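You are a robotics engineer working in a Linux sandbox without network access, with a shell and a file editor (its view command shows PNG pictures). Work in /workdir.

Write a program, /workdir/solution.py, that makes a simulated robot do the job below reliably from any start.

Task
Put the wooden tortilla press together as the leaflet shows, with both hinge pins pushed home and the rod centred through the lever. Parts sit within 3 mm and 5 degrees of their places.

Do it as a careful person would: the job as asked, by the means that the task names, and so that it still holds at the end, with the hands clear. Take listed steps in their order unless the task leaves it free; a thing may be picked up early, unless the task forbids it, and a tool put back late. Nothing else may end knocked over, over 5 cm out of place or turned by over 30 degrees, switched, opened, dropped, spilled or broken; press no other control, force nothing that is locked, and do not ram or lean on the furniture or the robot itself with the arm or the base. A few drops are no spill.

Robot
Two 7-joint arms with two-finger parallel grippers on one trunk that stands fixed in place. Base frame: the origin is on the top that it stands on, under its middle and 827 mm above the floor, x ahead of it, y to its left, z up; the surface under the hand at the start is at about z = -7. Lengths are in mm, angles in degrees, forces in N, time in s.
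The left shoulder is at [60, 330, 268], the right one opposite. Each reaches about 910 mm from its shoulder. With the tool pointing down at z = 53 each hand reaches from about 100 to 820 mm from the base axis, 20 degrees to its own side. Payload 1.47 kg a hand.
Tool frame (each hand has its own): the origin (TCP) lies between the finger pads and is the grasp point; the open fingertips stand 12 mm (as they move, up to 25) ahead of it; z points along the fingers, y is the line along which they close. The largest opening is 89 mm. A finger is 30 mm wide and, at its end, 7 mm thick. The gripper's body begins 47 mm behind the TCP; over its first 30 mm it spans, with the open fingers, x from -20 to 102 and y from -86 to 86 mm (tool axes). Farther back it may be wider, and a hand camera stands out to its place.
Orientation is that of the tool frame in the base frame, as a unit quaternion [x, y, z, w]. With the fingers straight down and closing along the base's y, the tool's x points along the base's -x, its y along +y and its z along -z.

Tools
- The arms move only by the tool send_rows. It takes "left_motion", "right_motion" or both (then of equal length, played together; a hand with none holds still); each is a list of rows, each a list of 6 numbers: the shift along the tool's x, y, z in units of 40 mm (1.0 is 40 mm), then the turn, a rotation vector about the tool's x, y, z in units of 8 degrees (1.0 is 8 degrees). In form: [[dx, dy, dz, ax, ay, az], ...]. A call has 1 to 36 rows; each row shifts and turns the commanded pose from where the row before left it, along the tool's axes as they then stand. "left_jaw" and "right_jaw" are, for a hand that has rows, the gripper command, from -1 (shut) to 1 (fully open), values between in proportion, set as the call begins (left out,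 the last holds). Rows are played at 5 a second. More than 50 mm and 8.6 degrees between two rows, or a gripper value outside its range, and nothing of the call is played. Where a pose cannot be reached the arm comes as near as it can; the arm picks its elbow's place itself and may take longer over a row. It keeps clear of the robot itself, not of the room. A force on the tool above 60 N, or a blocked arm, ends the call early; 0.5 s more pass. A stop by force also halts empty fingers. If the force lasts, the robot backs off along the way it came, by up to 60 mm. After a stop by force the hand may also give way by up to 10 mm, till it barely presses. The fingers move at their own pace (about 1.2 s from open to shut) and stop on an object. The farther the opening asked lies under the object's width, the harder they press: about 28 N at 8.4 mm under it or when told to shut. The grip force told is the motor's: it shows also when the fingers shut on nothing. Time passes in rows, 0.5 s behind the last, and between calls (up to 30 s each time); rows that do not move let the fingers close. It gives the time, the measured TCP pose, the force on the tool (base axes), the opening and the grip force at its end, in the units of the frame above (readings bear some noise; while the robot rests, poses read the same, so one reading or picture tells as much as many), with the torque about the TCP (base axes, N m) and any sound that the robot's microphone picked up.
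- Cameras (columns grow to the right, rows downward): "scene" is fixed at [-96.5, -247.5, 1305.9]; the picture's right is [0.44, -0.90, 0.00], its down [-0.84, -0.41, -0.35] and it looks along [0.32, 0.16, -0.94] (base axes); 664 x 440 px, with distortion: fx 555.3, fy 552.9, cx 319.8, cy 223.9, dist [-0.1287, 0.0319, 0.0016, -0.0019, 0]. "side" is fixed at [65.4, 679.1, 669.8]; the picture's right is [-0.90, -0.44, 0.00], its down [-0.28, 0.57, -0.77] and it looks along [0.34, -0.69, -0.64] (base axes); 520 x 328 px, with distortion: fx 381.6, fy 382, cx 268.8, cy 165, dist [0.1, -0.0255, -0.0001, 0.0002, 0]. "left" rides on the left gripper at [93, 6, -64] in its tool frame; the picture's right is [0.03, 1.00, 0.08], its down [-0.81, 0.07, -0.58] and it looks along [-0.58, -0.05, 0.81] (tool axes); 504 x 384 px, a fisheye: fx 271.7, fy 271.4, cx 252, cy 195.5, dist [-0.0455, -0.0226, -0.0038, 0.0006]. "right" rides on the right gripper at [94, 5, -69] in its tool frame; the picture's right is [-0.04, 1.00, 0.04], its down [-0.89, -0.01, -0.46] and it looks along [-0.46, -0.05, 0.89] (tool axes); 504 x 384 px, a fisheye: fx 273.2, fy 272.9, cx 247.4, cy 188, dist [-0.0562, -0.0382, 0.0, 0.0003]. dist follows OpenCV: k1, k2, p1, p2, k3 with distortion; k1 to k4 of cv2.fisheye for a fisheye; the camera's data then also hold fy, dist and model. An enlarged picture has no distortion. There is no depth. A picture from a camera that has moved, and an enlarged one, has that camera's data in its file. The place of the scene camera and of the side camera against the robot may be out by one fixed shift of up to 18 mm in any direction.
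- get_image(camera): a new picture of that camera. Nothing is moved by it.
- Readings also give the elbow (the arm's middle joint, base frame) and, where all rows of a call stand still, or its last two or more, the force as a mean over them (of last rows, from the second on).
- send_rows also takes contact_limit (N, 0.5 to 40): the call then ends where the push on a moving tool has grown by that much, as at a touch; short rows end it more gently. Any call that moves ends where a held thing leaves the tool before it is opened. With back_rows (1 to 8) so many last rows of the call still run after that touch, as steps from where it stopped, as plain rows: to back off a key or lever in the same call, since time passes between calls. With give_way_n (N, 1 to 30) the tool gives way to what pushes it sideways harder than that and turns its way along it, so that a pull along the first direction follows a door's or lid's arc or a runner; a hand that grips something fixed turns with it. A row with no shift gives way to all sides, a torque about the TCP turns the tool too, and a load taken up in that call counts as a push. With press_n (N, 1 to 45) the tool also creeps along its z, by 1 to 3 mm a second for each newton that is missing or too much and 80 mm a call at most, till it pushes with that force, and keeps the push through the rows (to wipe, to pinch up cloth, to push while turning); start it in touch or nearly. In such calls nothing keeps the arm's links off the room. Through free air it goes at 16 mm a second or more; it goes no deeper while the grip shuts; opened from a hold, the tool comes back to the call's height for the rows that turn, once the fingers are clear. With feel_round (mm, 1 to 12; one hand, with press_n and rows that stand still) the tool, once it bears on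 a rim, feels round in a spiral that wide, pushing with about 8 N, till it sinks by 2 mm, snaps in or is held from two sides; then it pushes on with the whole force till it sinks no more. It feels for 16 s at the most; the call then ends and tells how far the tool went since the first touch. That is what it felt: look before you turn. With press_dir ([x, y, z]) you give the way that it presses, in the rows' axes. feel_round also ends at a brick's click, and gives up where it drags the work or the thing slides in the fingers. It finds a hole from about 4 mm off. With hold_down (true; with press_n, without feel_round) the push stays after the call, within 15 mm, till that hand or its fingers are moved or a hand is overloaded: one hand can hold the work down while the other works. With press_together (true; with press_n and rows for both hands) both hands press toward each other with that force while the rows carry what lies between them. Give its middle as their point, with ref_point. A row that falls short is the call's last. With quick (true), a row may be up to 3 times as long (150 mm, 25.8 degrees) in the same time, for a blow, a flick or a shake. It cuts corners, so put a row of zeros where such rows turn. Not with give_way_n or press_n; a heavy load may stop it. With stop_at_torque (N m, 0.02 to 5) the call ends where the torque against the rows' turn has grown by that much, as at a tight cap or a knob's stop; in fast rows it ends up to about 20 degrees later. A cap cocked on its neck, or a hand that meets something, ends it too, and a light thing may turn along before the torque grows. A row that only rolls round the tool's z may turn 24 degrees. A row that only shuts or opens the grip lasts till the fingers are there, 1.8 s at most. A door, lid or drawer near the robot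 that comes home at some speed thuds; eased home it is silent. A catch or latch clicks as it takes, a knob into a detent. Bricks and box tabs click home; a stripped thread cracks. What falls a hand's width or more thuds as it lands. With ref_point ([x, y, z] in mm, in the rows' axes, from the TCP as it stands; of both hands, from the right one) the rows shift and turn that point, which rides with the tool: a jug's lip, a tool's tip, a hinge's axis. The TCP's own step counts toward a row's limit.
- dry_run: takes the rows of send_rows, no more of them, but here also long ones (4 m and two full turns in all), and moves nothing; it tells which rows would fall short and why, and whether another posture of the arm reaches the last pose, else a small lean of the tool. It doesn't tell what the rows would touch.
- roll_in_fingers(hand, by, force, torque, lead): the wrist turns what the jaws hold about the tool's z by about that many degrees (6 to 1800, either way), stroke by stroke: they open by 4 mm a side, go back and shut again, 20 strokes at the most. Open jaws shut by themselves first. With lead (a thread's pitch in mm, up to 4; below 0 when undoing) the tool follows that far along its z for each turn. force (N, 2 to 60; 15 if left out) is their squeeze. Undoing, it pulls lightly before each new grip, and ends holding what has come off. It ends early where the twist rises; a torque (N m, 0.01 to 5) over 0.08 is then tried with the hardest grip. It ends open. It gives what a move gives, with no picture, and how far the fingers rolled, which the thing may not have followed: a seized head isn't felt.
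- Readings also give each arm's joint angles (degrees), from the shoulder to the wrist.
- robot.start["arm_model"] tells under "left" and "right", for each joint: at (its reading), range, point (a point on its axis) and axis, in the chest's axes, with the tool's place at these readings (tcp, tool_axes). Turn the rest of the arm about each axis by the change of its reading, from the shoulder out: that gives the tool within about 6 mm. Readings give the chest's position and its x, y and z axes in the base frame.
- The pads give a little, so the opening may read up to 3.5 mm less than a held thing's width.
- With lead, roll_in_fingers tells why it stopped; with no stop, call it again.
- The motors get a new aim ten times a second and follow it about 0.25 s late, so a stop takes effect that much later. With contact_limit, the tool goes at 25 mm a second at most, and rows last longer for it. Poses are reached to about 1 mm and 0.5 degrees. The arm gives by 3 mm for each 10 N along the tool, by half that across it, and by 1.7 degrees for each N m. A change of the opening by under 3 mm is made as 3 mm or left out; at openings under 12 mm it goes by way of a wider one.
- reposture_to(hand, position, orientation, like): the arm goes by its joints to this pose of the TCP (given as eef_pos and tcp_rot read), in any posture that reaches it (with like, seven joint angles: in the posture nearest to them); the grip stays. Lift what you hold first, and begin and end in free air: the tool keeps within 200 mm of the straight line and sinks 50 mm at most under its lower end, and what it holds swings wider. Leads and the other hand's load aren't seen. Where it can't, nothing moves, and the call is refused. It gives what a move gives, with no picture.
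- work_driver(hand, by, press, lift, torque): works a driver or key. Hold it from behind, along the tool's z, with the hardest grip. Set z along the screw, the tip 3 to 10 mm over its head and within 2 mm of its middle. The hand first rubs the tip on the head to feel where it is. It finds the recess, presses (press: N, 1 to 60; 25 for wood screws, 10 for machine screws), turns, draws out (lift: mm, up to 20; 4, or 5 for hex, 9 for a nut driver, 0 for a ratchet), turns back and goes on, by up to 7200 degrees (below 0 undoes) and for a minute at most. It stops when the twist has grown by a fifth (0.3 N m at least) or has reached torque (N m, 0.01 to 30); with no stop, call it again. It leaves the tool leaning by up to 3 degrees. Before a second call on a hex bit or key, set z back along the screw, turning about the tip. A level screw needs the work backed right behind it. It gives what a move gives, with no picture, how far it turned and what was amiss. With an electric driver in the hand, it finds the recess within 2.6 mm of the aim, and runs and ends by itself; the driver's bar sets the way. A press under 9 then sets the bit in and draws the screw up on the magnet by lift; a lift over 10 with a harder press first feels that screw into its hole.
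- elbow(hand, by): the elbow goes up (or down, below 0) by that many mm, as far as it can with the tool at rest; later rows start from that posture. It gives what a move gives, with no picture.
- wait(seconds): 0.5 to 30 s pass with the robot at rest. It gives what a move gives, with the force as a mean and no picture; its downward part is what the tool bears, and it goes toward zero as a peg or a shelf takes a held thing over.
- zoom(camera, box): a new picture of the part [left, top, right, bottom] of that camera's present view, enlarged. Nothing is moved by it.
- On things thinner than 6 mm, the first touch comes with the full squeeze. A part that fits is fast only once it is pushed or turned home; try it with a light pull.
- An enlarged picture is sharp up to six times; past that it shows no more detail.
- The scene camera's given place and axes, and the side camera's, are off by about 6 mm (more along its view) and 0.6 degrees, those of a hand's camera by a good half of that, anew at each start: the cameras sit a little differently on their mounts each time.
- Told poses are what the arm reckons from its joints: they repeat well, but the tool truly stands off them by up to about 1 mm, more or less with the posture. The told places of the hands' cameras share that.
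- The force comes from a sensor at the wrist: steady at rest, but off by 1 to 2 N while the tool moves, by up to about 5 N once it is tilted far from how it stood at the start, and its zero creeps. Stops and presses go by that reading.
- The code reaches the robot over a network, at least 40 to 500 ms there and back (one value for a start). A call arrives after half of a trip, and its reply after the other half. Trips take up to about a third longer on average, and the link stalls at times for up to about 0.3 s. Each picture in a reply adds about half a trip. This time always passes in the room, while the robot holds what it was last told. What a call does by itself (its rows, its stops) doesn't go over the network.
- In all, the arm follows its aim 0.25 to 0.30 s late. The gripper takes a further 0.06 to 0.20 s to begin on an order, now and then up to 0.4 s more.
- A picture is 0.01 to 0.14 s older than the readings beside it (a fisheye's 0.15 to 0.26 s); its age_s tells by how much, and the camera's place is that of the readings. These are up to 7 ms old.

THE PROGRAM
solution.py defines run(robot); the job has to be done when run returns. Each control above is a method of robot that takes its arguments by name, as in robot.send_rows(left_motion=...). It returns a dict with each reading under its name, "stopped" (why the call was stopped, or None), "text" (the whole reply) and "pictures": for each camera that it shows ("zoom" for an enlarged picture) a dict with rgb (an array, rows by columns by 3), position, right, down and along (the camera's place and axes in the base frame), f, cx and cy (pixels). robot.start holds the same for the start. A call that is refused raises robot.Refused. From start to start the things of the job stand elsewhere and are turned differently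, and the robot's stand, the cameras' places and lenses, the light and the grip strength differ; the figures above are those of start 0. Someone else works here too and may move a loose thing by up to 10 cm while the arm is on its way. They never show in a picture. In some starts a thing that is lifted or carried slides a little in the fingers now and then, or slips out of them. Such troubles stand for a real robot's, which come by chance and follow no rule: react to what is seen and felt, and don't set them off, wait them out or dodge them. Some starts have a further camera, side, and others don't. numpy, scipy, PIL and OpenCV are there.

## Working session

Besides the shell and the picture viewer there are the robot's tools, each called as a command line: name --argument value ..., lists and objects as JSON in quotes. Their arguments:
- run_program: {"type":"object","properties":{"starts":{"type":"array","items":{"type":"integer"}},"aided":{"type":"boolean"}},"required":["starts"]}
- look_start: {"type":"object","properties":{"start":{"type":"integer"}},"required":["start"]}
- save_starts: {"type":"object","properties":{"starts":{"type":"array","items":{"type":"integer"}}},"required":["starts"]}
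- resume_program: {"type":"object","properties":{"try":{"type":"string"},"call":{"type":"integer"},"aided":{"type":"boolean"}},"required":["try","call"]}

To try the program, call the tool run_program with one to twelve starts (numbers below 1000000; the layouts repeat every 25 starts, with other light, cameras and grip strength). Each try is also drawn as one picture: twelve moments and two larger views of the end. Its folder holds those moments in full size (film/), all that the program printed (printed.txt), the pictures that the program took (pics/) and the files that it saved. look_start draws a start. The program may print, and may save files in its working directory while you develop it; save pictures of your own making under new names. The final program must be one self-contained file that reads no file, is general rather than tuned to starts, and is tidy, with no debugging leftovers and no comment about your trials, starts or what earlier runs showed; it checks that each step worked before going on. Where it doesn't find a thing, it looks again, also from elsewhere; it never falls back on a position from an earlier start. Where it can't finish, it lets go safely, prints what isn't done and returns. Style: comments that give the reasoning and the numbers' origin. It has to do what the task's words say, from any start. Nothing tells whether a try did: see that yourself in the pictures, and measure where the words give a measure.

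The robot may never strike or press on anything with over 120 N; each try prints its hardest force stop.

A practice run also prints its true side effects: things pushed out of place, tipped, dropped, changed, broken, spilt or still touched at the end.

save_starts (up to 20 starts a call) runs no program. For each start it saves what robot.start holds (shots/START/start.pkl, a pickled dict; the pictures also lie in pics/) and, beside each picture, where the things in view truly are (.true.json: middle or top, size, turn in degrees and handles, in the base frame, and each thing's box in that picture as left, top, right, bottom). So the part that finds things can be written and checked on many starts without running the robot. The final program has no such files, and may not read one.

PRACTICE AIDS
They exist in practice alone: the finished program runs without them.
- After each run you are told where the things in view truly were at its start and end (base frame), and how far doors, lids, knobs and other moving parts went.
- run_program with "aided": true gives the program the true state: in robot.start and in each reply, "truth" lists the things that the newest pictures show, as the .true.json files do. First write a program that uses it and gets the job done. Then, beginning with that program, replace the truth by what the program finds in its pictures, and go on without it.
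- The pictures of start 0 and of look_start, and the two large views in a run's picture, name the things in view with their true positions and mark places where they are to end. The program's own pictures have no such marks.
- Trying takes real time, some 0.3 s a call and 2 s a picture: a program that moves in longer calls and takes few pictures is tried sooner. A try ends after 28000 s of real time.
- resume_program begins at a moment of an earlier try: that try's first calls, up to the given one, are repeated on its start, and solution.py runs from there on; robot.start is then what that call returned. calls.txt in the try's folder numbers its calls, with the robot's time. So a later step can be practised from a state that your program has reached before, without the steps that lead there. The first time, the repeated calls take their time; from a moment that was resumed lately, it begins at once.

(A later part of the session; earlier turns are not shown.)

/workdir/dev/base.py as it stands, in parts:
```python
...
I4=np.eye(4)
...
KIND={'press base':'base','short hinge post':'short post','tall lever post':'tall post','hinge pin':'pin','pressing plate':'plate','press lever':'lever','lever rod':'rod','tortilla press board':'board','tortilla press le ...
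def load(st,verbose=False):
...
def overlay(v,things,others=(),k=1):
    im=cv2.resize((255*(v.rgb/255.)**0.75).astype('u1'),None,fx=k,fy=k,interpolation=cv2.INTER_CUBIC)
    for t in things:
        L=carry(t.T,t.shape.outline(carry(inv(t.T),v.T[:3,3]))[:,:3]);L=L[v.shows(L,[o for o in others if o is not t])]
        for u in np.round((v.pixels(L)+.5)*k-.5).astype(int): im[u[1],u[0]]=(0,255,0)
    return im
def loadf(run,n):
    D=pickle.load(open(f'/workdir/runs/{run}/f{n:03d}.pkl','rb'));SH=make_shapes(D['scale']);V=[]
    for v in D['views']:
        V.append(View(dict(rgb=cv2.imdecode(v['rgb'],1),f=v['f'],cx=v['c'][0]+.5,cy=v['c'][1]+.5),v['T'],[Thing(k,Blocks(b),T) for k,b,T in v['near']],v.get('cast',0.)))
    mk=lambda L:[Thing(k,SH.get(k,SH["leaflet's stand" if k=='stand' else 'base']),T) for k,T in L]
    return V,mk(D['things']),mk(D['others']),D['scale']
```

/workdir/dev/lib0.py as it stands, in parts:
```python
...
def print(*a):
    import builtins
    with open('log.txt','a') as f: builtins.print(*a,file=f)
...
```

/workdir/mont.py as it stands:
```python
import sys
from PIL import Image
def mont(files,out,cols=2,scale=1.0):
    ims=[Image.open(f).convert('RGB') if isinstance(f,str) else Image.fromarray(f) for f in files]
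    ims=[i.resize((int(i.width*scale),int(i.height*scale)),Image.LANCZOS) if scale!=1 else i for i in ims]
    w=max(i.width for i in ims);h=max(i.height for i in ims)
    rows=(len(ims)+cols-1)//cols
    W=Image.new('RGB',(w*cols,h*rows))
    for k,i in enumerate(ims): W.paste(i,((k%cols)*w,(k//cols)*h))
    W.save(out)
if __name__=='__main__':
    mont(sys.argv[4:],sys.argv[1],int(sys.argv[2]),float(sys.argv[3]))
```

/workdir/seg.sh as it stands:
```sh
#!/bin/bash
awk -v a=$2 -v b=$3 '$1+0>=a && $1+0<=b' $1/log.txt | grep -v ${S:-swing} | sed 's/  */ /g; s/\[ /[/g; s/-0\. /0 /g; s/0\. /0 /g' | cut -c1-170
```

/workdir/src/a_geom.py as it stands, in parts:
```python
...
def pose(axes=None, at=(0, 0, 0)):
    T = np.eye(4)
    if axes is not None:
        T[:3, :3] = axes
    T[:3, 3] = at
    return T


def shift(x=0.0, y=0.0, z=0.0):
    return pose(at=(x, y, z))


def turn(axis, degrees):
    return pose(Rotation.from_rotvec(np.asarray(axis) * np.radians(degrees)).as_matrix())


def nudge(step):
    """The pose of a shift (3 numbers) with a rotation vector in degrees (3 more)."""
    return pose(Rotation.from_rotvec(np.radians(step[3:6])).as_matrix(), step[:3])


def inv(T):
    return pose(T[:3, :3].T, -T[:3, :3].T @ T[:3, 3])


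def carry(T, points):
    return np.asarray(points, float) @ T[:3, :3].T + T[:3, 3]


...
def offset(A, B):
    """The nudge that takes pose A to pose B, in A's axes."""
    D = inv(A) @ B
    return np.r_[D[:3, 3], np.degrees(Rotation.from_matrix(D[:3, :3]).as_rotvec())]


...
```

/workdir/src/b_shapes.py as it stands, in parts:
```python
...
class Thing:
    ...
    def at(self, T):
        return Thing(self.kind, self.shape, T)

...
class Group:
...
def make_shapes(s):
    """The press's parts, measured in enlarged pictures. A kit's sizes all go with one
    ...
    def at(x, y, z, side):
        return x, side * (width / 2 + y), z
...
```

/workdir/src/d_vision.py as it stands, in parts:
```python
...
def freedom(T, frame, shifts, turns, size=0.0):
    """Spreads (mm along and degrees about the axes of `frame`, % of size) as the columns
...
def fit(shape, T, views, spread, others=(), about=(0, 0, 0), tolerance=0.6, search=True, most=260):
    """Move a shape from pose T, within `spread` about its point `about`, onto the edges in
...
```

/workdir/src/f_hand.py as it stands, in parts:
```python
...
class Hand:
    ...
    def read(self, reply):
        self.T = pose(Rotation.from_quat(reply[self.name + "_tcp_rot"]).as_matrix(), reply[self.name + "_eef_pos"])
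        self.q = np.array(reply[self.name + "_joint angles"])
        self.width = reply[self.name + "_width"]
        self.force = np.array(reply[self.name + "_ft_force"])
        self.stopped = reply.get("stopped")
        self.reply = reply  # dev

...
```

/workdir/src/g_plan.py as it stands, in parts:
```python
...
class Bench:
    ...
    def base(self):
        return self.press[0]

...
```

View /workdir/v/a.jpg

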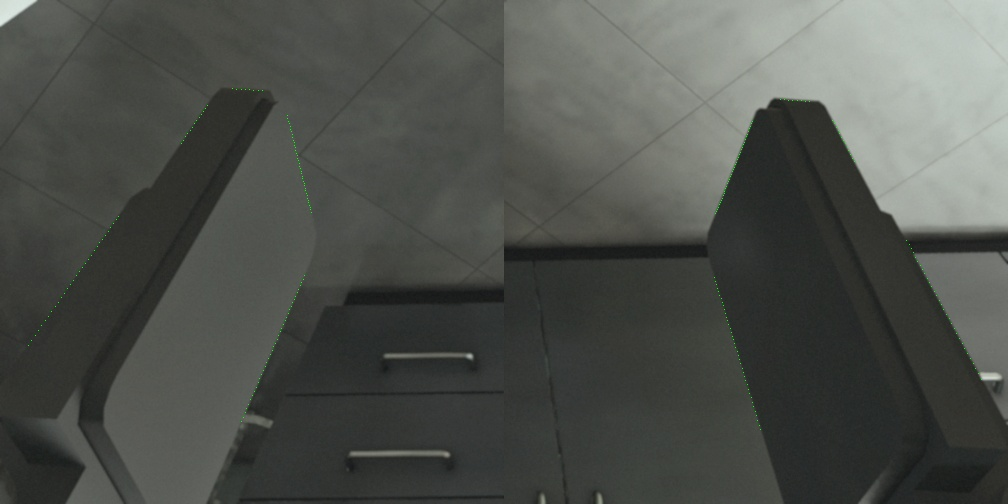

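```bash
cd /workdir && ./seg.sh runs/025_start3 315 400 | cut -c1-160; echo; ./seg.sh runs/025_start3 553 725 | cut -c1-160
```

```text
 317 glide r [-0.3 0.1 73.7 0 0 0 ] err [-0.49 0.59 -0.21 -0.06 0.09 0.27] F [0.2 0.1 -0.3] w 23.2 None 149.5
 320 glide r [-0.1 0 15. 0 0 0 ] err [-0.03 0.15 0.09 0.05 0.1 0.27] F [-0.3 0.1 0 ] w 23.2 None 150.8
 323 in hand short post 1 0.67 0.998 [0.35 0.06 3.72 0.04 1.69 0.04]
 323 pic 6
 325 refit press 3 0.84 [-0.59 0.27 -0.76 0 0 -0.01]
 325 pic 7
 325 last view 132 (0.7702609896659851, 0.6039472066653454)
 327 glide r [-0.1 0.5 1. 0 -1.7 0 ] err [-0.02 -0.37 0.65 -0.13 -0.07 0.08] F [0.2 -0.3 -0.5] w 23.2 None 153.6
 330 glide r [0.6 0 23.5 0 0 0 ] err [-0.97 0.28 -21.98 -0.01 -0.18 0.08] F [-0.2 0 0.5] w 23.2 nd): the force on the tool changed by as muc 155.2
 334 glide r [0.5 0 22. 0 0 0 ] err [-0.99 0.38 -21.98 -0.01 -0.18 0.08] F [0.1 0.2 0.5] w 23.2 nd): the force on the tool changed by as muc 156.8
 339 glide r [0.5 0 22. 0 0 0 ] err [-1.1 0.47 -21.97 0.01 -0.52 0.08] F [-0.2 0.5 0.4] w 23.2 nd): the force on the tool changed by as muc 158.9
 342 glide r [-0.1 0 -5.5 0 0 0 ] err [0.47 -0.21 0.84 -0.25 0.04 0.08] F [-0.2 0.2 -0.2] w 23.2 None 160.0
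 345 in hand short post 1 0.6 0.997 [-0.04 0.03 0.03 0.02 -0.01 0 ]
 345 pic 8
 346 refit press 3 0.85 [0.32 -0.12 0.49 0 0 -0.04]
 347 pic 9
 347 last view 148 (0.9360293745994568, 0.9212799685732664)
 349 glide r [0.2 -0.4 3.5 0 0 0 ] err [-0.19 0.46 0.17 -0.23 0.03 0.04] F [-0.2 0 -0.2] w 23.2 None 162.8
 352 glide r [0.6 0 23.5 0 0 0 ] err [-1.01 0.33 -21.46 -0.23 0.03 0.04] F [0 0.2 0.2] w 23.2 nd): the force on the tool changed by as muc 164.4
 356 glide r [0.5 0 21.5 0 0 0 ] err [-1.15 0.61 -21.46 -0.23 0.03 0.04] F [-0.2 0 0.7] w 23.2 nd): the force on the tool changed by as muc 166.2
 361 glide r [0.5 0 21.5 0 0 0 ] err [-0.82 0.45 -21.47 -0.21 -0.31 0.04] F [-0.2 0.1 0.5] w 23.2 nd): the force on the tool changed by as muc 168.3
 385 press r 8 {'feel_round': 5} [0 0 0 0 0 0.] F [-0.7 0.9 1.1] nd): it sank and bears again, or is held from two sides; the com 176.0
 388 glide r [0.1 -0.1 4.8 0.7 0.2 0.2] err [-0.44 0.16 -4.67 -0.35 0.02 -0.08] F [0.1 0.7 0.6] w 23.2 nd): the force on the tool changed by as muc 177.4
 391 jaws 33.2 32.9 0.2 [-0.1 0.1 0.1] 178.8
 393 glide r [-2.4 1. -84.2 0 0 0 ] err [-0.34 0.35 0.37 0.31 0.25 0.11] F [-0.2 0.1 -0.1] w 32.9 None 180.2
 395 jaws 89.0 88.7 0.0 [-0.5 0 -0.1] 182.2

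 553 refit plate 3 0.69 [-0.07 0.09 -0.49 0.02 -0.01 0.01]
 553 pic 21
 555 glide r [-0.1 -0.1 7.5 0 0 0 ] err [-0.3 0.18 -0.31 -0.01 -0.02 0.04] F [-0.3 0 0.4] w 43.1 None 284.9
 556 glide r [0 0 22.3 0 0 0 ] err [-0.01 0.31 0.01 -0.01 -0.02 0.04] F [-0.4 -0.2 0.2] w 43.1 None 286.6
 559 jaws 0 27.3 28.0 [-0.4 0.2 0.3] 288.1
 564 glide r [0 0 -125.1 0 0 0 ] err [-0.22 -0.71 -0.17 -0.02 0.14 -0.05] F [-0.4 0.3 -3.6] w 27.6 None 290.1
 579 refit press 2 0.71 [0.16 -0.84 -0.41 0 0 -0.13]
 579 pic 22
 581 in hand plate 1 0.03 1.001 [0.01 0 0 0 0 0 ]
 581 in hand plate 3 0.47 0.999 [-8.37 -0.14 7.9 -0.02 -11.61 0.14]
 581 in hand plate 1 0.47 0.999 [-8.39 -0.17 7.91 -0.02 -11.64 0.17]
 581 pic 23
 587 glide r [-8.8 0 43. 0 0 0 ] err [0.66 -0.42 -0.46 -0.11 -0.07 -0.19] F [-0.3 0.1 -3.7] w 27.6 None 301.5
 589 glide r [-3. 0 14.7 0 0 0 ] err [0.92 -0.17 0.1 -0.12 0.09 -0.19] F [-0.4 0 -3.7] w 27.6 None 302.8
 593 in hand plate 1 0.49 1.0 [0 0 0.01 -0.01 -0.03 0.03]
 593 in hand plate 3 0.49 1.0 [0.01 -0.01 0.02 -0.01 -0.05 0.04]
 593 in hand plate 1 0.49 1.0 [0.02 -0.02 0.04 -0.01 -0.07 0.04]
 593 pic 24
 595 glide r [-0.8 0 3.9 0 0.1 0 ] err [0.83 -0.3 0.32 -0.13 0.02 -0.16] F [-0.5 0 -3.6] w 27.6 None 305.4
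 603 glide r [-7.1 0 34.5 0 0 0 ] err [5.04 -0.36 -21.93 0.09 0.43 -0.13] F [-0.4 0.4 -3.3] w 27.3 and): the force on the tool changed by as mu 308.3
 609 glide r [-4.6 0 22. 0 0 0 ] err [3.42 0.52 -18.69 0.14 -0.22 -0.2 ] F [-1.2 1.5 -3.5] w 27.3 nd): the force on the tool changed by as muc 310.4
 616 glide r [-3.8 0 18.6 0 0 0 ] err [-2.41 -0.54 -7.23 0.48 0.13 -0.58] F [-1.8 6.2 4.7] w 27.3 None 313.5
 628 glide r [8. 0 -38.4 0 0 0 ] err [1.08 0.12 -0.14 0.03 -0.14 -0.05] F [-0.6 0.1 -4. ] w 27.3 None 317.8
 632 in hand plate 1 0.51 1.001 [4.49 0.15 3.31 -0.01 3.01 -0.25]
 632 pic 25
 634 glide r [-4.3 -0.2 0.4 0 -3. 0.2] err [0.35 -0.48 -0.06 -0.01 0.26 0.28] F [-0.5 0 -3.7] w 27.3 None 320.2
 639 glide r [-5.3 0 34.8 0 0 0 ] err [4.54 -0.35 -24.95 0.52 -0.03 0 ] F [-0.4 0 -2.8] w 27.3 and): the force on the tool changed by as mu 322.9
 644 glide r [-3.8 0 25.1 0 0 0 ] err [3.36 0.16 -17.65 0.51 -0.03 0.16] F [-0.8 -0.2 -1.3] w 27.6 nd): the force on the tool changed by as muc 325.2
 649 glide r [-2.7 0 17.7 0 0 0 ] err [3.02 -0.19 -17.8 0.42 0.05 0.15] F [-0.7 0.2 -1.8] w 27.6 nd): the force on the tool changed by as muc 327.0
 709 press r 8 {'feel_round': 5} [0 0 0 0 0 0.] F [-1.2 0.5 -1.2] nd): it sank and bears again, or is held from two sides; the com 344.6
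 713 glide r [-0.3 0 1. 0.8 -6.4 2.9] err [-0.43 -0.11 -2.45 -0.08 2.45 -1.69] F [-1.5 1.9 -2.5] w 27.3 nd): the force on the tool changed by as muc 346.1
 716 jaws 37.3 36.9 0.1 [-0.6 0.1 0.1] 347.3
 717 glide r [15.7 1.4 -58.5 0 0 0 ] err [3.12 0.87 -0.07 0.52 -3.3 1.45] F [-0.3 0.4 0.1] w 36.9 None 348.7
 719 jaws 89.0 88.7 0.1 [-0.5 -0.1 -0.1] 350.5
```

```bash
cd /workdir && R=runs/025_start3; python mont.py v/a.jpg 3 1 $R/f005_hand.jpg $R/f006_hand.jpg $R/f008_hand.jpg $R/f023_hand.jpg $R/f025_hand.jpg $R/f031_hand.jpg
```

```text
(no output)
```

View /workdir/v/a.jpg

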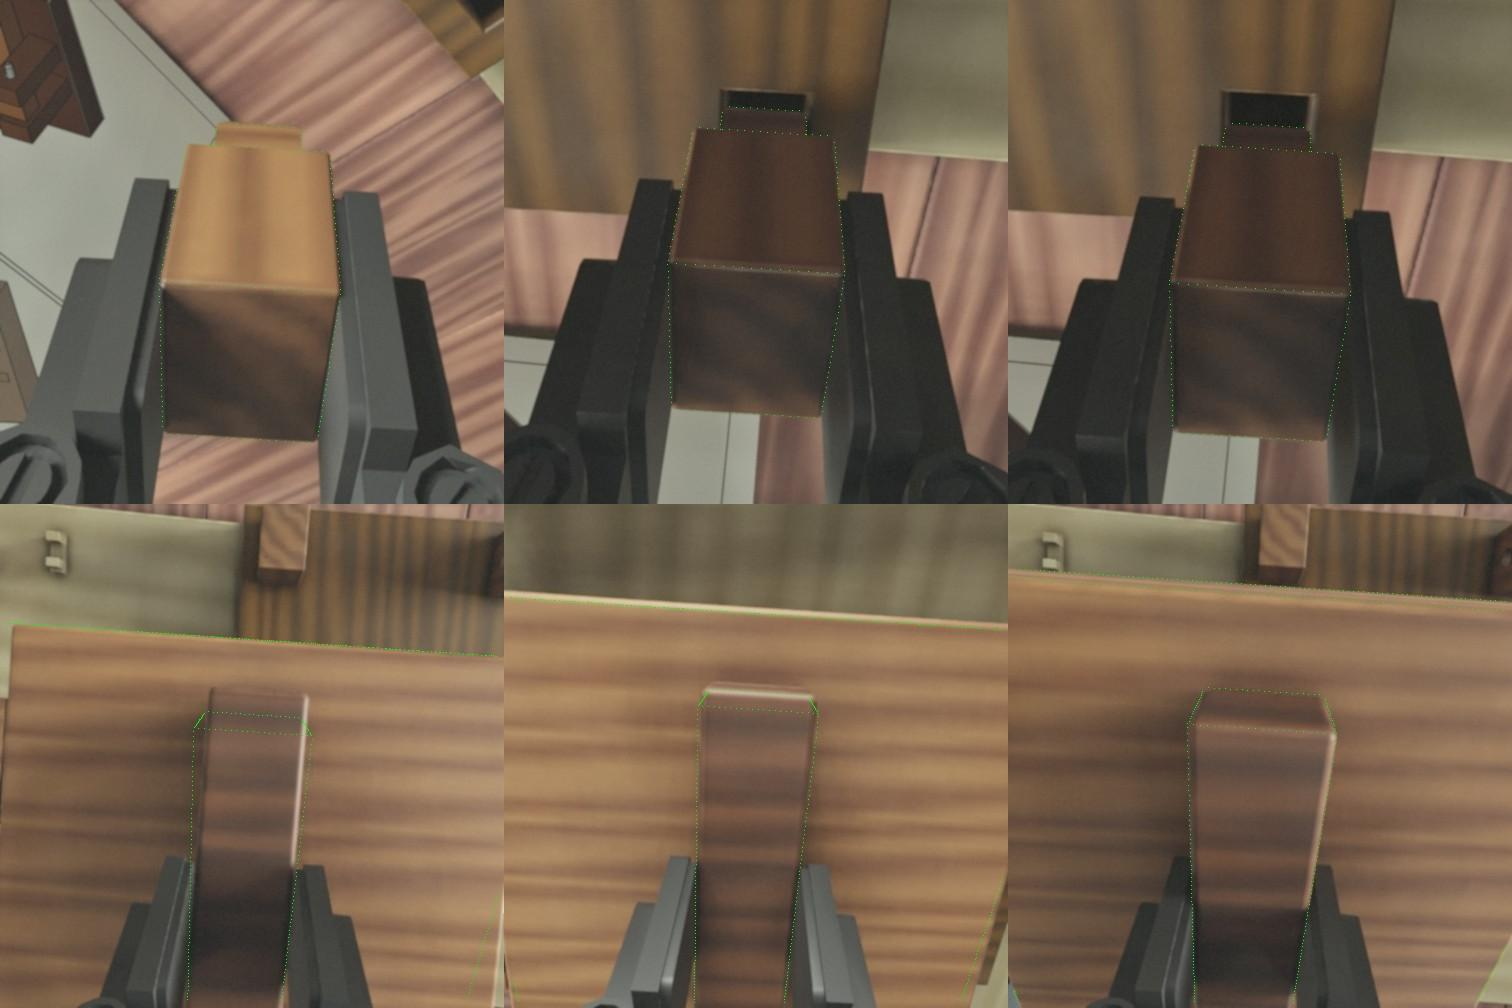

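```bash
cd /workdir && cat > dev/t_hand.py <<'E'
exec(open('/workdir/dev/base.py').read())
V,Th,O,s=loadf('025_start3',23);p=Th[0]
P=pose(at=(0,0,15));T0=inv(P@nudge(np.array([-8.39,-.17,7.91,-.02,-11.64,.17]))@inv(P))@p.T
print(T0)
res=[]
for a in range(-40,41,8):
  for dz in (0,6):
    T=shift(z=dz)@P@turn(Y,a)@inv(P)@T0
    f=fit(p.shape,T,V,freedom(T,I4,(2,.4,3),(.5,3,.7),.3),about=carry(inv(T),(0,0,15)),tolerance=.4,most=400)
    res.append(f);print(a,dz,round(f.score,2),round(f.worse_half,2),offset(P,f.T@inv(T0)@P))
f=max(res,key=lambda f:f.score);cv2.imwrite('v/a.jpg',overlay(V[0],[p.at(f.T)])[...,::-1])
E
python dev/t_hand.py; grep -n "swing" runs/025_start3/log.txt | awk '$2>=560 && $2<=590' | cut -c1-170; sed -n 195,215p runs/025_start3/calls.txt | cut -c1-200
```

```text
[[  1.    -0.    -0.     0.11]
 [ -0.    -1.     0.   -19.98]
 [ -0.    -0.    -1.    29.54]
 [  0.     0.     0.     1.  ]]
-40 0 0.42 0.06 [  3.59  -0.11   3.42   0.04 -33.52   0.16]
-40 6 0.53 0.26 [  2.44   0.27  10.88  -0.01 -34.02   0.21]
-32 0 0.47 0.11 [  0.38  -0.34   2.53   0.08 -28.61   0.12]
-32 6 0.61 0.38 [  0.25   0.31   9.42  -0.02 -30.52   0.21]
-24 0 0.5 0.18 [ -0.27  -0.34   3.49   0.06 -27.85   0.12]
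-24 6 0.54 0.23 [ -1.25  -0.17   6.52   0.03 -27.29   0.15]
-16 0 0.61 0.37 [ -3.32  -0.65   3.83  -0.02 -22.51   0.09]
-16 6 0.49 0.13 [ -4.69  -0.29   8.36   0.06 -21.66   0.15]
-8 0 0.5 0.23 [ -6.3    0.02  -1.54   0.01 -11.84   0.17]
-8 6 0.17 -0.07 [ -2.46  -0.46   8.55   0.01 -11.48  -0.89]
0 0 0.0 -0.08 [ 0.54 -0.12  2.89  0.03 -0.7  -0.27]
0 6 -0.03 -0.1 [-0.62 -0.13  6.92 -0.01 -1.3  -0.21]
8 0 0.17 0.02 [-4.71  0.03 -2.86  0.01 12.01  0.18]
8 6 0.06 -0.06 [-1.41 -0.15  6.07 -0.03  4.6  -0.04]
16 0 0.14 0.0 [-3.51 -0.01 -0.66 -0.06 16.38  0.14]
16 6 0.13 -0.02 [-4.8   0.12  3.67 -0.03 15.45  0.1 ]
24 0 0.11 -0.03 [-1.69  0.07  3.33  0.   21.72  0.18]
24 6 0.14 0.01 [-2.13 -0.    7.58 -0.07 22.51  0.13]
32 0 0.16 -0.02 [ 4.5  -0.01 -0.96 -0.06 30.02  0.18]
32 6 0.16 -0.02 [ 4.95 -0.01  6.29 -0.06 32.58  0.19]
40 0 0.09 -0.04 [ 4.91 -0.    0.77 -0.01 31.7   0.1 ]
40 6 0.05 -0.01 [ 4.42  0.01  6.95 -0.07 32.68  0.17]
189: 564   swing right [384.  76. 214.] [ 46.   2.   0. 121.  22.  46.  25.] from [ 62.  39.  16.  71. -10.  71. -17.] 290.1
190: 572   swing right [318. 135. 205.] [ 67.   6.   0. 117. -23.  48.  73.] from [ 44.   2.   3. 121.  22.  46.  25.] 293.5
197: 581   swing right [369.  62. 190.] [ 69.  15. -15. 105.  -5.  70. 138.] from [ 66.   6.   1. 118. -23.  48.  73.] 297.2
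195 297.4 s zoom
196 297.8 s zoom
197 300.4 s reposture_to
198 301.5 s send_rows
199 302.8 s send_rows
200 303.9 s wait
201 304.1 s zoom
202 305.4 s send_rows
203 308.3 s send_rows
204 310.4 s send_rows
205 313.5 s send_rows
206 317.8 s send_rows
207 319.0 s wait
208 319.1 s zoom
209 320.2 s send_rows
210 322.9 s send_rows
211 325.2 s send_rows
212 327.0 s send_rows
213 344.6 s send_rows
214 346.1 s send_rows
215 347.3 s send_rows
```

```bash
cd /workdir && ./seg.sh runs/025_start3 1400 2900 | grep -E "refit|  ?press [0-9]|^ *[0-9]+ press [0-9]|pic|TROUB|in hand" | cut -c1-100 | paste -sd' ' | sed 's/ [0-9]* pic \([0-9]*\)/ #\1\n/g' | cut -c1-260
```

```text
1419 refit press 2 0.76 [-1.19 -0.06 0.71 0 0 -0.71] #54
 1419 refit pin 2 1.01 [-0.47 0.92 -0.21 0 0.01 0.08] #55
 1451 refit pin 2 0.83 [1.15 -0.91 -0.56 0.04 -0.03 -0.38] #56
 1457 refit pin 3 0.87 [-0.09 -0.08 0.47 0 -0.02 -0.03] #57
 1492 refit press 2 0.65 [-0.17 -0.75 -0.94 0 0 -0.12] #58
 1494 in hand pin 1 0.89 1.0 [0.46 0.54 -0.15 -0.23 -0.2 -0.69] #59
 1541 in hand pin 1 0.81 1.002 [0.05 0.01 0.01 0.01 0 0.05] #60
 1543 refit press 3 0.6 [-0.22 0.05 -1.11 0 0 -0.01] #61
 1649 refit press 2 0.61 [-0.47 0.14 0.99 0 0 0.54] #62
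 1649 refit pin 2 0.84 [2.32 0.69 0.3 0 0.05 -0.69] #63
 1759 refit press 2 0.58 [-1.61 0.31 -0.42 0 0 0.02] #64
 1760 refit pin 2 0.95 [0.26 -0.56 -0.45 0 -0.02 -0.59] #65
 1779 refit tall post 2 0.1 [-4.62 -5.28 -0.07 0.02 -0.02 1.05] #66
 1779 TROUBLE Lost('the tall post is not where it was') 1875 press 0.67 [-0.55 1.12 0.4 0 0 0.31] 1891 survey pic 67 1919 refit tall post 2 0.95 [1.14 -1.37 1.14 0.05 -0.08 0.34] #68
 1926 refit tall post 3 0.95 [-0.06 -0.01 0.28 0.04 0 0.11] #69
 1958 refit press 2 0.59 [1.69 1.41 0.22 0 0 -0.11] #70
 1960 in hand tall post 1 0.85 0.999 [0 0.02 0.01 -0.06 -0.01 -0.01] #71
 1975 in hand tall post 1 0.92 1.001 [0.01 -0.03 0 -0.01 -0.02 -0.01] #72
 1976 refit press 3 0.63 [0.15 -0.35 -0.66 0 0 0.01] #73
 2003 refit press 2 0.66 [-0.87 -0.1 0.23 0 0 0.4 ] #74
 2003 refit tall post 2 0.93 [-0.15 0.4 -0.11 0 -0.04 0.19] #75
 2016 refit tall post 2 0.93 [-0.1 0.02 -0.4 0.06 0 -0.4 ] #76
 2023 refit tall post 3 0.92 [-0.02 0.02 0.17 0.01 -0.04 0.07] #77
 2046 refit press 2 0.53 [0.8 0.23 -0.12 0 0 -0.34] #78
 2048 in hand tall post 1 0.79 0.998 [-0.19 0.12 2.6 -0.02 -1.32 0.26] #79
 2059 in hand tall post 1 0.82 0.999 [-0.82 0.07 0.2 0.09 2.03 0.24] #80
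 2061 refit press 3 0.62 [-0.05 0.25 0.16 0 0 -0.04] #81
 2084 refit press 2 0.71 [-0.96 -0.1 -0.74 0 0 0.22] #82
 2084 refit tall post 2 0.91 [0.07 -0.38 -0.45 0.06 -0.08 0.14] #83
 2107 refit tall post 2 0.74 [0.2 0.71 1.26 -0.05 -0.33 -0.04] #84
 2115 refit tall post 3 0.77 [0.07 -0.07 0.03 -0.06 0.11 -0.05] #85
 2150 refit press 2 0.48 [0.68 -0.46 0.27 0 0 -0.1 ] #86
 2152 in hand tall post 1 0.79 0.999 [-1.63 0.05 0.85 0.06 0.47 -0.02] #87
 2166 in hand tall post 1 0.75 0.998 [-0.05 0.04 0 0.01 0.01 0 ] #88
 2168 refit press 3 0.15 [2.19 1.22 -0.09 0 0 -0.28] #89
 2168 TROUBLE Lost('the base is not where it was') 2193 in hand tall post 1 0.78 0.998 [-0.02 0.04 0.01 0 -0.02 0.01] #90
 2216 refit tall post 2 0.78 [-0.23 0.39 0.52 0.04 0 -0.03] #91
 2306 press 0.21 [-2.17 1.12 -0.28 0 0 -0.09] 2306 survey pic 92 2400 press 0.24 [-2.87 2.18 -0.7 0 0 0.36] 2400 survey pic 93 2400 TROUBLE Lost('the base is nowhere to be seen') 2494 press 0.2 [-2.58 1.23 -0.99 0 0 -0.09] 2494 survey pic 94 2581 press 0.33 [-
 2644 refit tall post 3 0.81 [0.06 0.12 0.01 0.01 0.02 -0.03] #97
 2678 refit press 2 0.21 [0.42 12.03 0.77 0 0 -0.35] #98
 2678 TROUBLE Lost('the base is not where it was') 2695 in hand tall post 1 0.79 0.999 [-1.19 0.11 0.8 -0.01 2.71 0.09] #99
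 2721 refit tall post 2 0.77 [-0.51 -0.67 0.07 0.01 0.03 0.01] #100
 2801 press 0.19 [4.75 1.69 0 0 0 0.09] 2801 survey pic 101 2884 press 0.22 [-1.93 -5.69 -0.15 0 0 0.1 ] 2884 survey pic 102 2884 TROUBLE Lost('the base is nowhere to be seen')
```

```bash
cd /workdir && R=runs/025_start3; python mont.py v/a.jpg 1 1 $R/f089_press.jpg $R/f082_press.jpg
```

```text
(no output)
```

View /workdir/v/a.jpg

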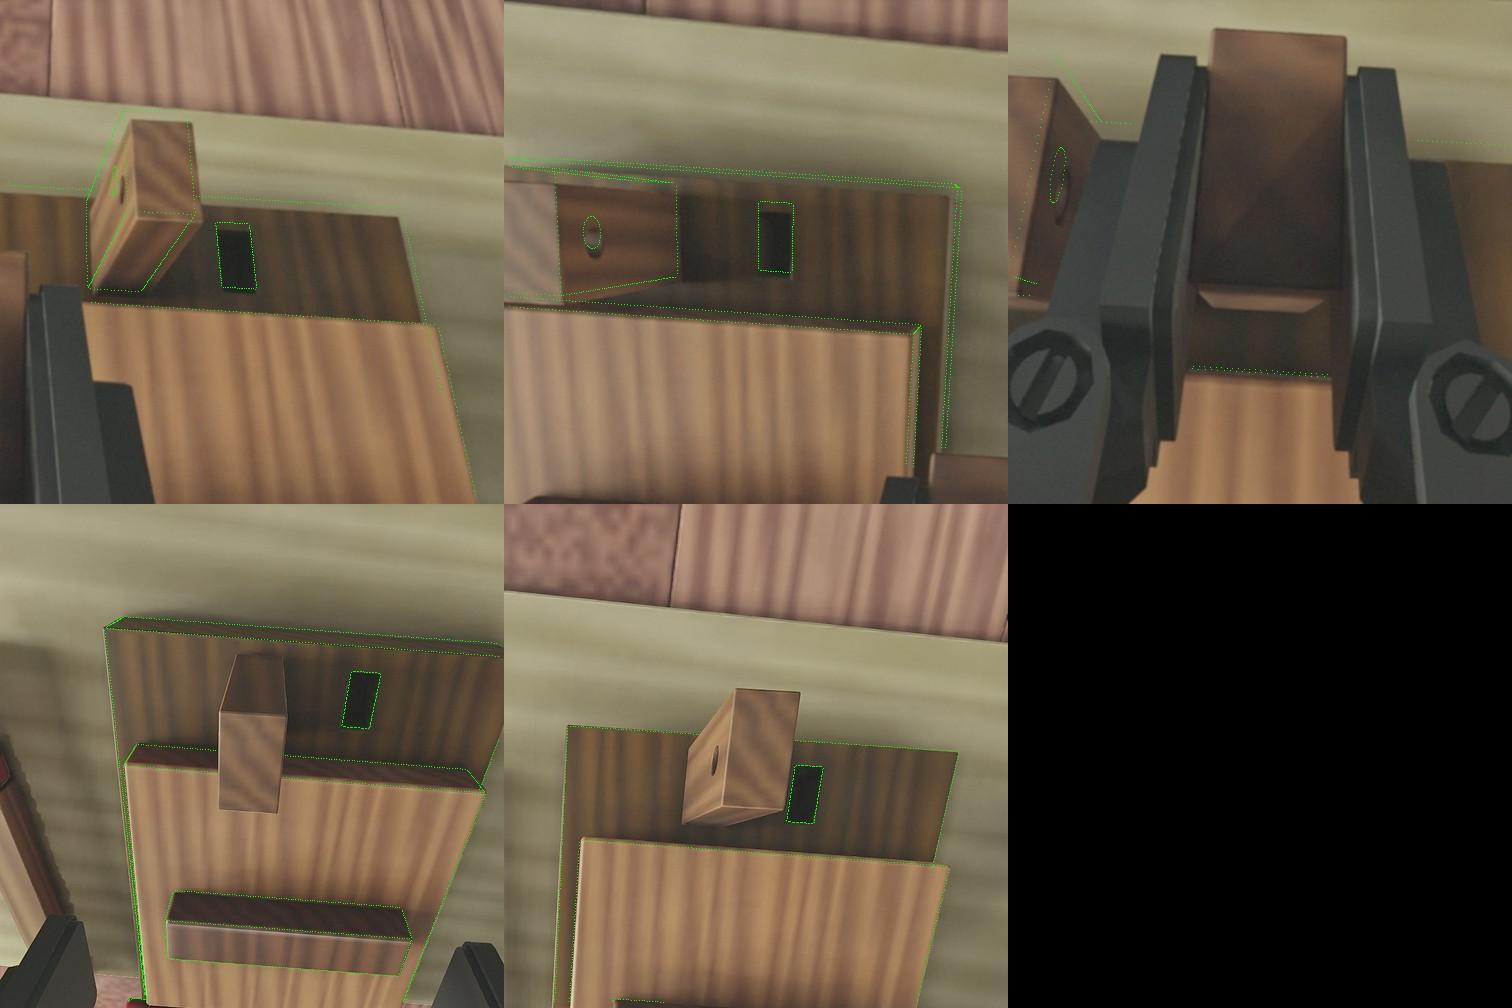

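```bash
cd /workdir && R=runs/025_start4; grep -E "cand (plate|lever|pin)|SURVEY|survey pic|sized" $R/log.txt | sed 's/  */ /g; s/\[ /[/g; s/\.[0-9]* / /3g' | cut -c1-70 | paste -sd';' | sed 's/survey pic \([0-9]*\);/#\1\n/g; s/ [0-9]* cand//g'; ./seg.sh $R 794 830 | cut -c1-150;  ./seg.sh $R 1900 1940 | cut -c1-150
```

```text
 125 sized base 0.6 0.9332799744888236 [363 4 24.36]; 128 sized base 0.64 0.9333738944986973 [363 4 24.25]; 136 sized board 0.62 0.9351035844989393 [372 4 8.12]; 137 sized base 0.64 0.9351 [363 4 25 ]; plate 1 0.22 0.14 [169 74 60.77]; plate 1 0.24 0.1 [162 -9 60.73]; plate 1 0.22 0.12 [168 60 60.65]; plate 1 0.2 0.14 [171 93 60.79]; plate 1 0.18 0.11 [166 37 60.93]; plate 1 0.18 0.07 [163 2 60.92]; plate 1 0.19 0.05 [443 226 31.85]; plate 1 0.18 0.04 [157 -102 60 ]; plate 1 0.1 0.0 [384 6 60 ]; plate 1 0.07 0.01 [161 -13 32.79]; plate 1 0.09 -0.02 [480 -2 60.99]; plate 1 0.08 -0.04 [498 -27 60 ]; lever 1 0.15 -0.08 [527 -93 12.08]; lever 1 0.18 0.0 [537 18 11.97]; lever 1 0.17 -0.01 [545 113 12.01]; lever 1 0.17 -0.01 [549 165 11 ]; lever 1 0.14 -0.01 [541 65 11.71]; lever 1 0.13 -0.02 [539 46 11.92]; lever 1 0.13 -0.02 [543 95 12.06]; lever 1 0.13 -0.02 [535 -3 11.95]; lever 1 0.13 -0.03 [551 182 11.49]; lever 1 0.13 -0.03 [551 182 11.51]; lever 1 0.12 -0.04 [533 -21 12 ]; lever 1 -0.05 -0.06 [357 2 92.53]; pin 2 0.59 0.34 [610 248 7.29]; pin 1 0.41 0.13 [420 -364 11.46]; pin 0 0.31 0.18 [228 -256 20.81]; 196 SURVEY 18 missing ['plate', 'lever']; 196 #1
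 plate 1 0.68 0.64 [347 265 30.45]; plate 0 0.03 -0.02 [385 4 58.95]; lever 1 0.67 0.55 [501 -292 19.38]; lever 0 0.11 0.03 [536 -3 11.44]; pin 2 0.6 0.33 [610 248 7.47]; pin 1 0.55 0.33 [420 -365 10.92]; pin 0 0.32 0.12 [228 -256 18.39]; 352 SURVEY 36 missing []; 353 #2
 lever 1 0.19 0.07 [534 -2 11.89]; lever 1 0.18 0.05 [230 268 12.33]; lever 1 0.15 0.05 [224 199 12.48]; lever 1 0.09 0.09 [333 73 70.15]; lever 1 0.14 0.02 [226 228 12.43]; lever 1 0.12 -0.05 [188 -223 11.23]; lever 1 0.06 -0.01 [476 -322 21 ]; lever 1 0.05 -0.06 [479 -294 20.93]; lever 1 -0.06 0.02 [360 2 90.75]; lever 1 -0.0 -0.09 [489 -209 21.14]; pin 2 0.55 0.18 [421 -365 12.75]; pin 1 0.36 0.13 [230 -235 21.89]; pin 0 0.51 0.41 [468 45 53.07]; 934 SURVEY 18 missing ['lever']; 934 #37
1059 cand lever 1 0.23 0.04 [534 -2 11.13];1059 cand lever 1 0.15 -0.0 [536 16 11.73];1059 cand lever 1 0.15 -0.01 [532 -27 11.42];1059 cand lever 1 0.11 0.02 [229 260 11.77];1059 cand lever 1 0.12 -0.03 [543 95 11 ];1059 cand lever 1 0.12 -0.03 [540 65 11.52];1059 cand lever 1 0.1 -0.02 [188 -222 11.05];1059 cand lever 1 0.1 -0.04 [539 46 11.86];1059 cand lever 1 0.07 -0.05 [480 -287 20.94];1059 cand lever 1 0.07 -0.05 [476 -320 20 ];1059 cand lever 1 0.08 -0.07 [479 -297 20.91];1059 cand lever 1 -0.06 0.01 [360 1 90.23];1059 cand lever 1 -0.03 -0.08 [488 -209 20.95];1064 cand pin 2 0.58 0.3 [421 -365 10.17];1064 cand pin 1 0.4 0.16 [230 -235 22.61];1064 cand pin 0 0.26 0.02 [588 297 7.24];1075 SURVEY 36 missing ['lever'];1075 #38
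1218 cand lever 1 0.65 0.52 [501 -292 20.02];1218 cand lever 0 0.19 0.0 [232 264 12 ];1221 cand pin 2 0.8 0.61 [607 257 5.38];1221 cand pin 1 0.86 0.83 [470 40 53.63];1222 cand pin 0 0.45 0.21 [420 -365 10.71];1229 SURVEY 18 missing [];1230 #40
1359 cand lever 1 0.2 0.06 [534 -2 11.79];1359 cand lever 1 0.2 0.05 [229 261 12.48];1359 cand lever 1 0.09 0.08 [334 73 69.94];1359 cand lever 1 0.14 -0.04 [188 -223 11.52];1359 cand lever 1 0.08 -0.02 [476 -322 21.06];1359 cand lever 1 0.08 -0.04 [479 -290 21.01];1359 cand lever 1 0.05 -0.01 [474 -335 21.06];1359 cand lever 1 -0.05 0.02 [360 2 90 ];1359 cand lever 1 -0.01 -0.11 [490 -209 21.24];1362 cand pin 2 0.53 0.28 [605 256 9 ];1362 cand pin 1 0.49 0.18 [420 -365 12.41];1362 cand pin 0 0.32 0.16 [228 -256 21.92];1369 SURVEY 18 missing ['lever'];1369 #41
1488 cand lever 1 0.15 0.05 [534 -2 11 ];1488 cand lever 1 0.12 -0.0 [532 -26 11.64];1488 cand lever 1 0.12 -0.01 [537 24 11.73];1488 cand lever 1 0.12 -0.02 [188 -223 10.89];1488 cand lever 1 0.12 -0.03 [189 -218 10.91];1488 cand lever 1 0.09 -0.02 [541 66 11.36];1488 cand lever 1 0.06 -0.03 [474 -334 20.76];1488 cand lever 1 0.07 -0.04 [480 -283 20 ];1488 cand lever 1 0.06 -0.04 [476 -321 20.87];1488 cand lever 1 0.06 -0.05 [539 46 12.07];1488 cand lever 1 0.07 -0.08 [479 -297 20.94];1488 cand lever 1 -0.06 0.01 [360 1 90 ];1488 cand lever 1 -0.03 -0.08 [488 -209 21 ];1493 cand pin 2 0.57 0.28 [421 -365 9 ];1493 cand pin 1 0.31 0.16 [228 -256 20.61];1493 cand pin 0 0.44 0.38 [462 -49 49.47];1504 SURVEY 36 missing ['lever'];1504 #42
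1672 cand lever 1 0.66 0.53 [501 -292 20.17];1672 cand lever 0 0.19 0.0 [553 196 11.79];1677 cand pin 2 0.75 0.52 [607 257 7.52];1677 cand pin 1 0.47 0.19 [420 -365 10.32];1677 cand pin 0 0.51 0.46 [470 42 49.41];1685 SURVEY 18 missing [];1685 survey pic 44
 794 MOVE pin left 2.84 [623.05 222.27 29.63] -> [472. 56.08 49.69] True lean 6 0 [-31.39 0 18.89] [-1. 0 -0.] 32.8318
 794 jaws 89.0 88.7 0.0 [-0.9 0.2 -0.7] 430.9
 808 refit pin 2 0.78 [-0.78 -1.15 -0.95 -0.13 -0.01 1.17]
 808 pic 35
 813 glide l [-11.8 0 108.7 0 0 0 ] err [0.32 0.17 -0.07 -0.05 -0.11 -0.07] F [-0.9 0.5 -0.5] w 32.8 None 446.6
 815 refit pin 3 0.88 [0.2 -0.71 -0.11 0.02 0.01 -0.23]
 815 pic 36
 817 glide l [-1. -0.6 7.1 0 0 0.2] err [-0.52 0.22 -0.4 -0.03 -0.12 -0.3 ] F [-1. 0.1 -0.3] w 32.8 None 449.2
 819 glide l [-2.3 0 20.8 0 0 0 ] err [0.03 0.18 -0.06 -0.03 -0.12 -0.3 ] F [-1.1 0.4 -0.2] w 32.8 None 450.9
 821 jaws 0 16.5 27.9 [-1. 0.4 0 ] 452.5
 825 TROUBLE Lost('a part slipped out of the fingers')
 830 jaws 89.0 88.7 0.0 [-0.7 0.4 -0.5] 459.1
1901 MOVE pin right 9.34 [418.97 -371.18 35.02] -> [420 0 65.21] False lean 22 17 [-3.26 5.02 24.74] [-0.97 -0.07 -0.25] 23.480800000000002
1919 jaws 89.0 88.7 0.0 [-0.1 -1.4 -0.1] 1171.3
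1930 refit pin 2 -0.09 [-40.29 4.14 -4.57 0.05 -7.6 -2.09]
1930 pic 53
1930 TROUBLE Lost('the pin is not where it was')
1930 DONE ['hinge pins pushed home', 'tall posts in the close-set mortises', 'lever between the tall posts', 'rod centred through the lever']
```

```bash
cd /workdir && cat > dev/v_sv.py <<'E'
exec(open('/workdir/dev/base.py').read())
V,Th,O,s=loadf(sys.argv[1],int(sys.argv[2]));A=[t for t in Th+O if t.kind!='stand']
ims=[cv2.resize(overlay(v,A,A),(330,330),interpolation=cv2.INTER_AREA) for v in V[-18:]]
ims+=[ims[0]*0]*(-len(ims)%6)
cv2.imwrite('v/a.jpg',np.vstack([np.hstack(ims[i:i+6]) for i in range(0,len(ims),6)])[...,::-1])
E
python dev/v_sv.py 025_start4 1
```

```text
(no output)
```

View /workdir/v/a.jpg

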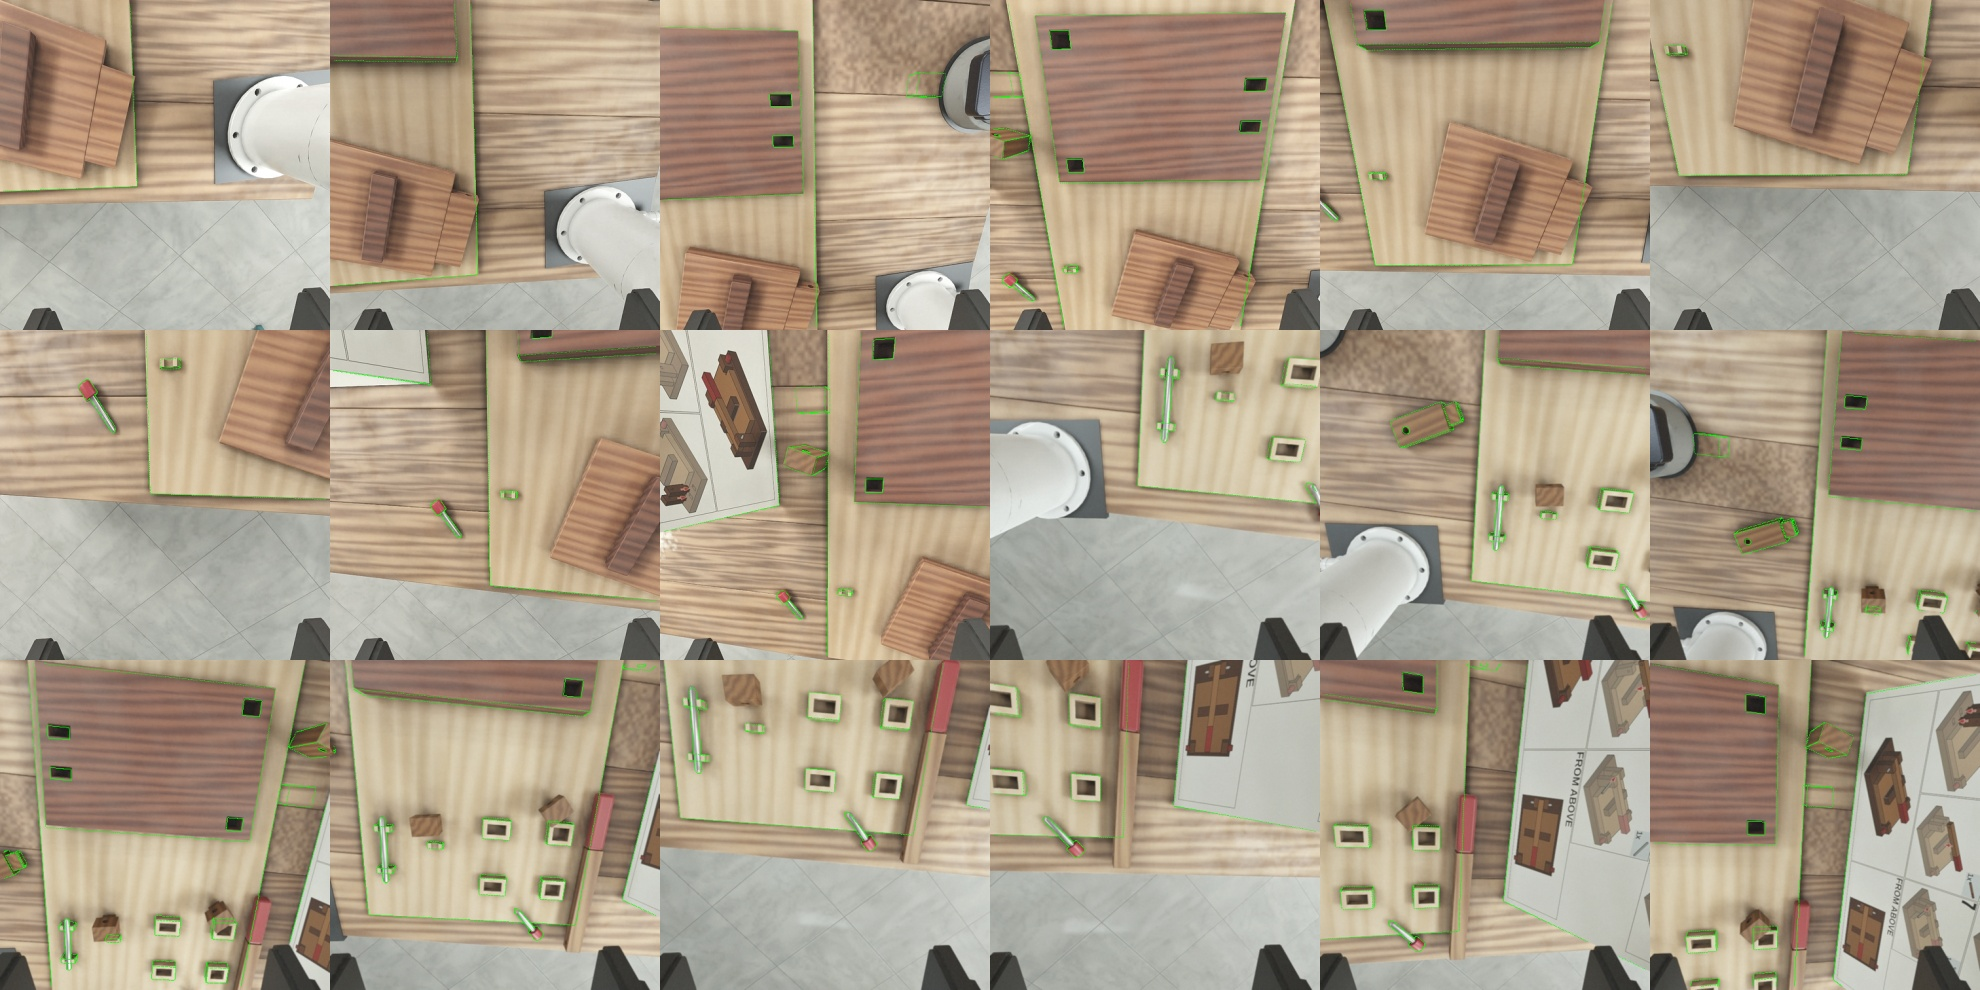

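```bash
cd /workdir && cat > dev/t_z.py <<'E'
exec(open('/workdir/dev/base.py').read())
for st,ns in ((4,(1,37,40)),(3,(1,)),(0,(1,)),(10,(1,))):
  tr=json.load(open(f'/workdir/shots/{st}/pics/000_scene.true.json'))['things'];c={KIND[t['name']]:np.array(t['centre']) for t in tr if t['name'] in KIND}
  S=[t for t in tr if 'board' in t['name']][0]['size'][0]/780;SH=make_shapes(S)
  for n in ns:
    V,Th,O,s=loadf(f'025_start{st}',n);out=[]
    for k in ('base','board'):
      t=[t for t in Th+O if t.kind==k][0]
      for nm,W in (('L',V[:9]),('R',V[9:18]),('LR',V[:18])):
        f=fit(SH[k],t.T,W,freedom(t.T,I4,(2,2,3),(0,0,.3)),[o for o in Th+O if o is not t],tolerance=.7)
        out.append(f'{k[:2]}{nm} {f.score:.2f} {(f.T[:3,3]+[0,0,2.5*S*(k=="board")]-c[k]).round(1)}')
    print(st,n,*out)
E
python dev/t_z.py | sed 's/  */ /g; s/\[ /[/g'
```

```text
4 1 baL 0.86 [-0.2 -1.1 1.2] baR 0.88 [-0.5 1. -0.3] baLR 0.49 [-0.4 0.9 -0.2] boL 0.68 [-0.9 -0.7 0.4] boR 0.64 [-1.1 1.1 -0.2] boLR 0.54 [-1.1 0.6 -1. ]
4 37 baL 0.87 [-0.4 -1. 0.9] baR 0.90 [-0.5 1.1 -0.5] baLR 0.56 [-0.4 1.1 -0.2] boL 0.65 [-1. -0.3 -0.8] boR 0.66 [-1.1 1. -0.3] boLR 0.57 [-1. 0.3 -1.5]
4 40 baL 0.76 [-0.5 -1.4 1.2] baR 0.74 [-0.6 0.9 0.1] baLR 0.45 [-0.5 0.9 0.2] boL 0.67 [-1.1 -1. 0.6] boR 0.75 [-1. 1.3 -0.1] boLR 0.62 [-1. 1.9 1. ]
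3 1 baL 0.90 [-0.2 0.8 -1.6] baR 0.61 [-1.2 1.8 -2.6] baLR 0.76 [-0.4 0.9 -1.4] boL 0.91 [0.3 1.1 -0.4] boR 0.51 [-1.3 2.1 -0.5] boLR 0.65 [-0.2 1.6 -1.2]
0 1 baL 0.89 [0.1 -1.1 0.6] baR 0.88 [0.1 -0.9 -0.3] baLR 0.87 [0.1 -1.1 0.3] boL 0.87 [0.1 -1. -0.6] boR 0.77 [0.1 -0.3 -1.1] boLR 0.83 [-0. -0.6 -1.2]
10 1 baL 0.91 [-0. 0.6 -0. ] baR 0.74 [-0.8 -1.4 -1.1] baLR 0.59 [-0.5 0.2 -1.9] boL 0.90 [-0.1 0.4 -0.9] boR 0.68 [-1.2 -1.1 -1.1] boLR 0.66 [-0.8 -0.4 -0.1]
```

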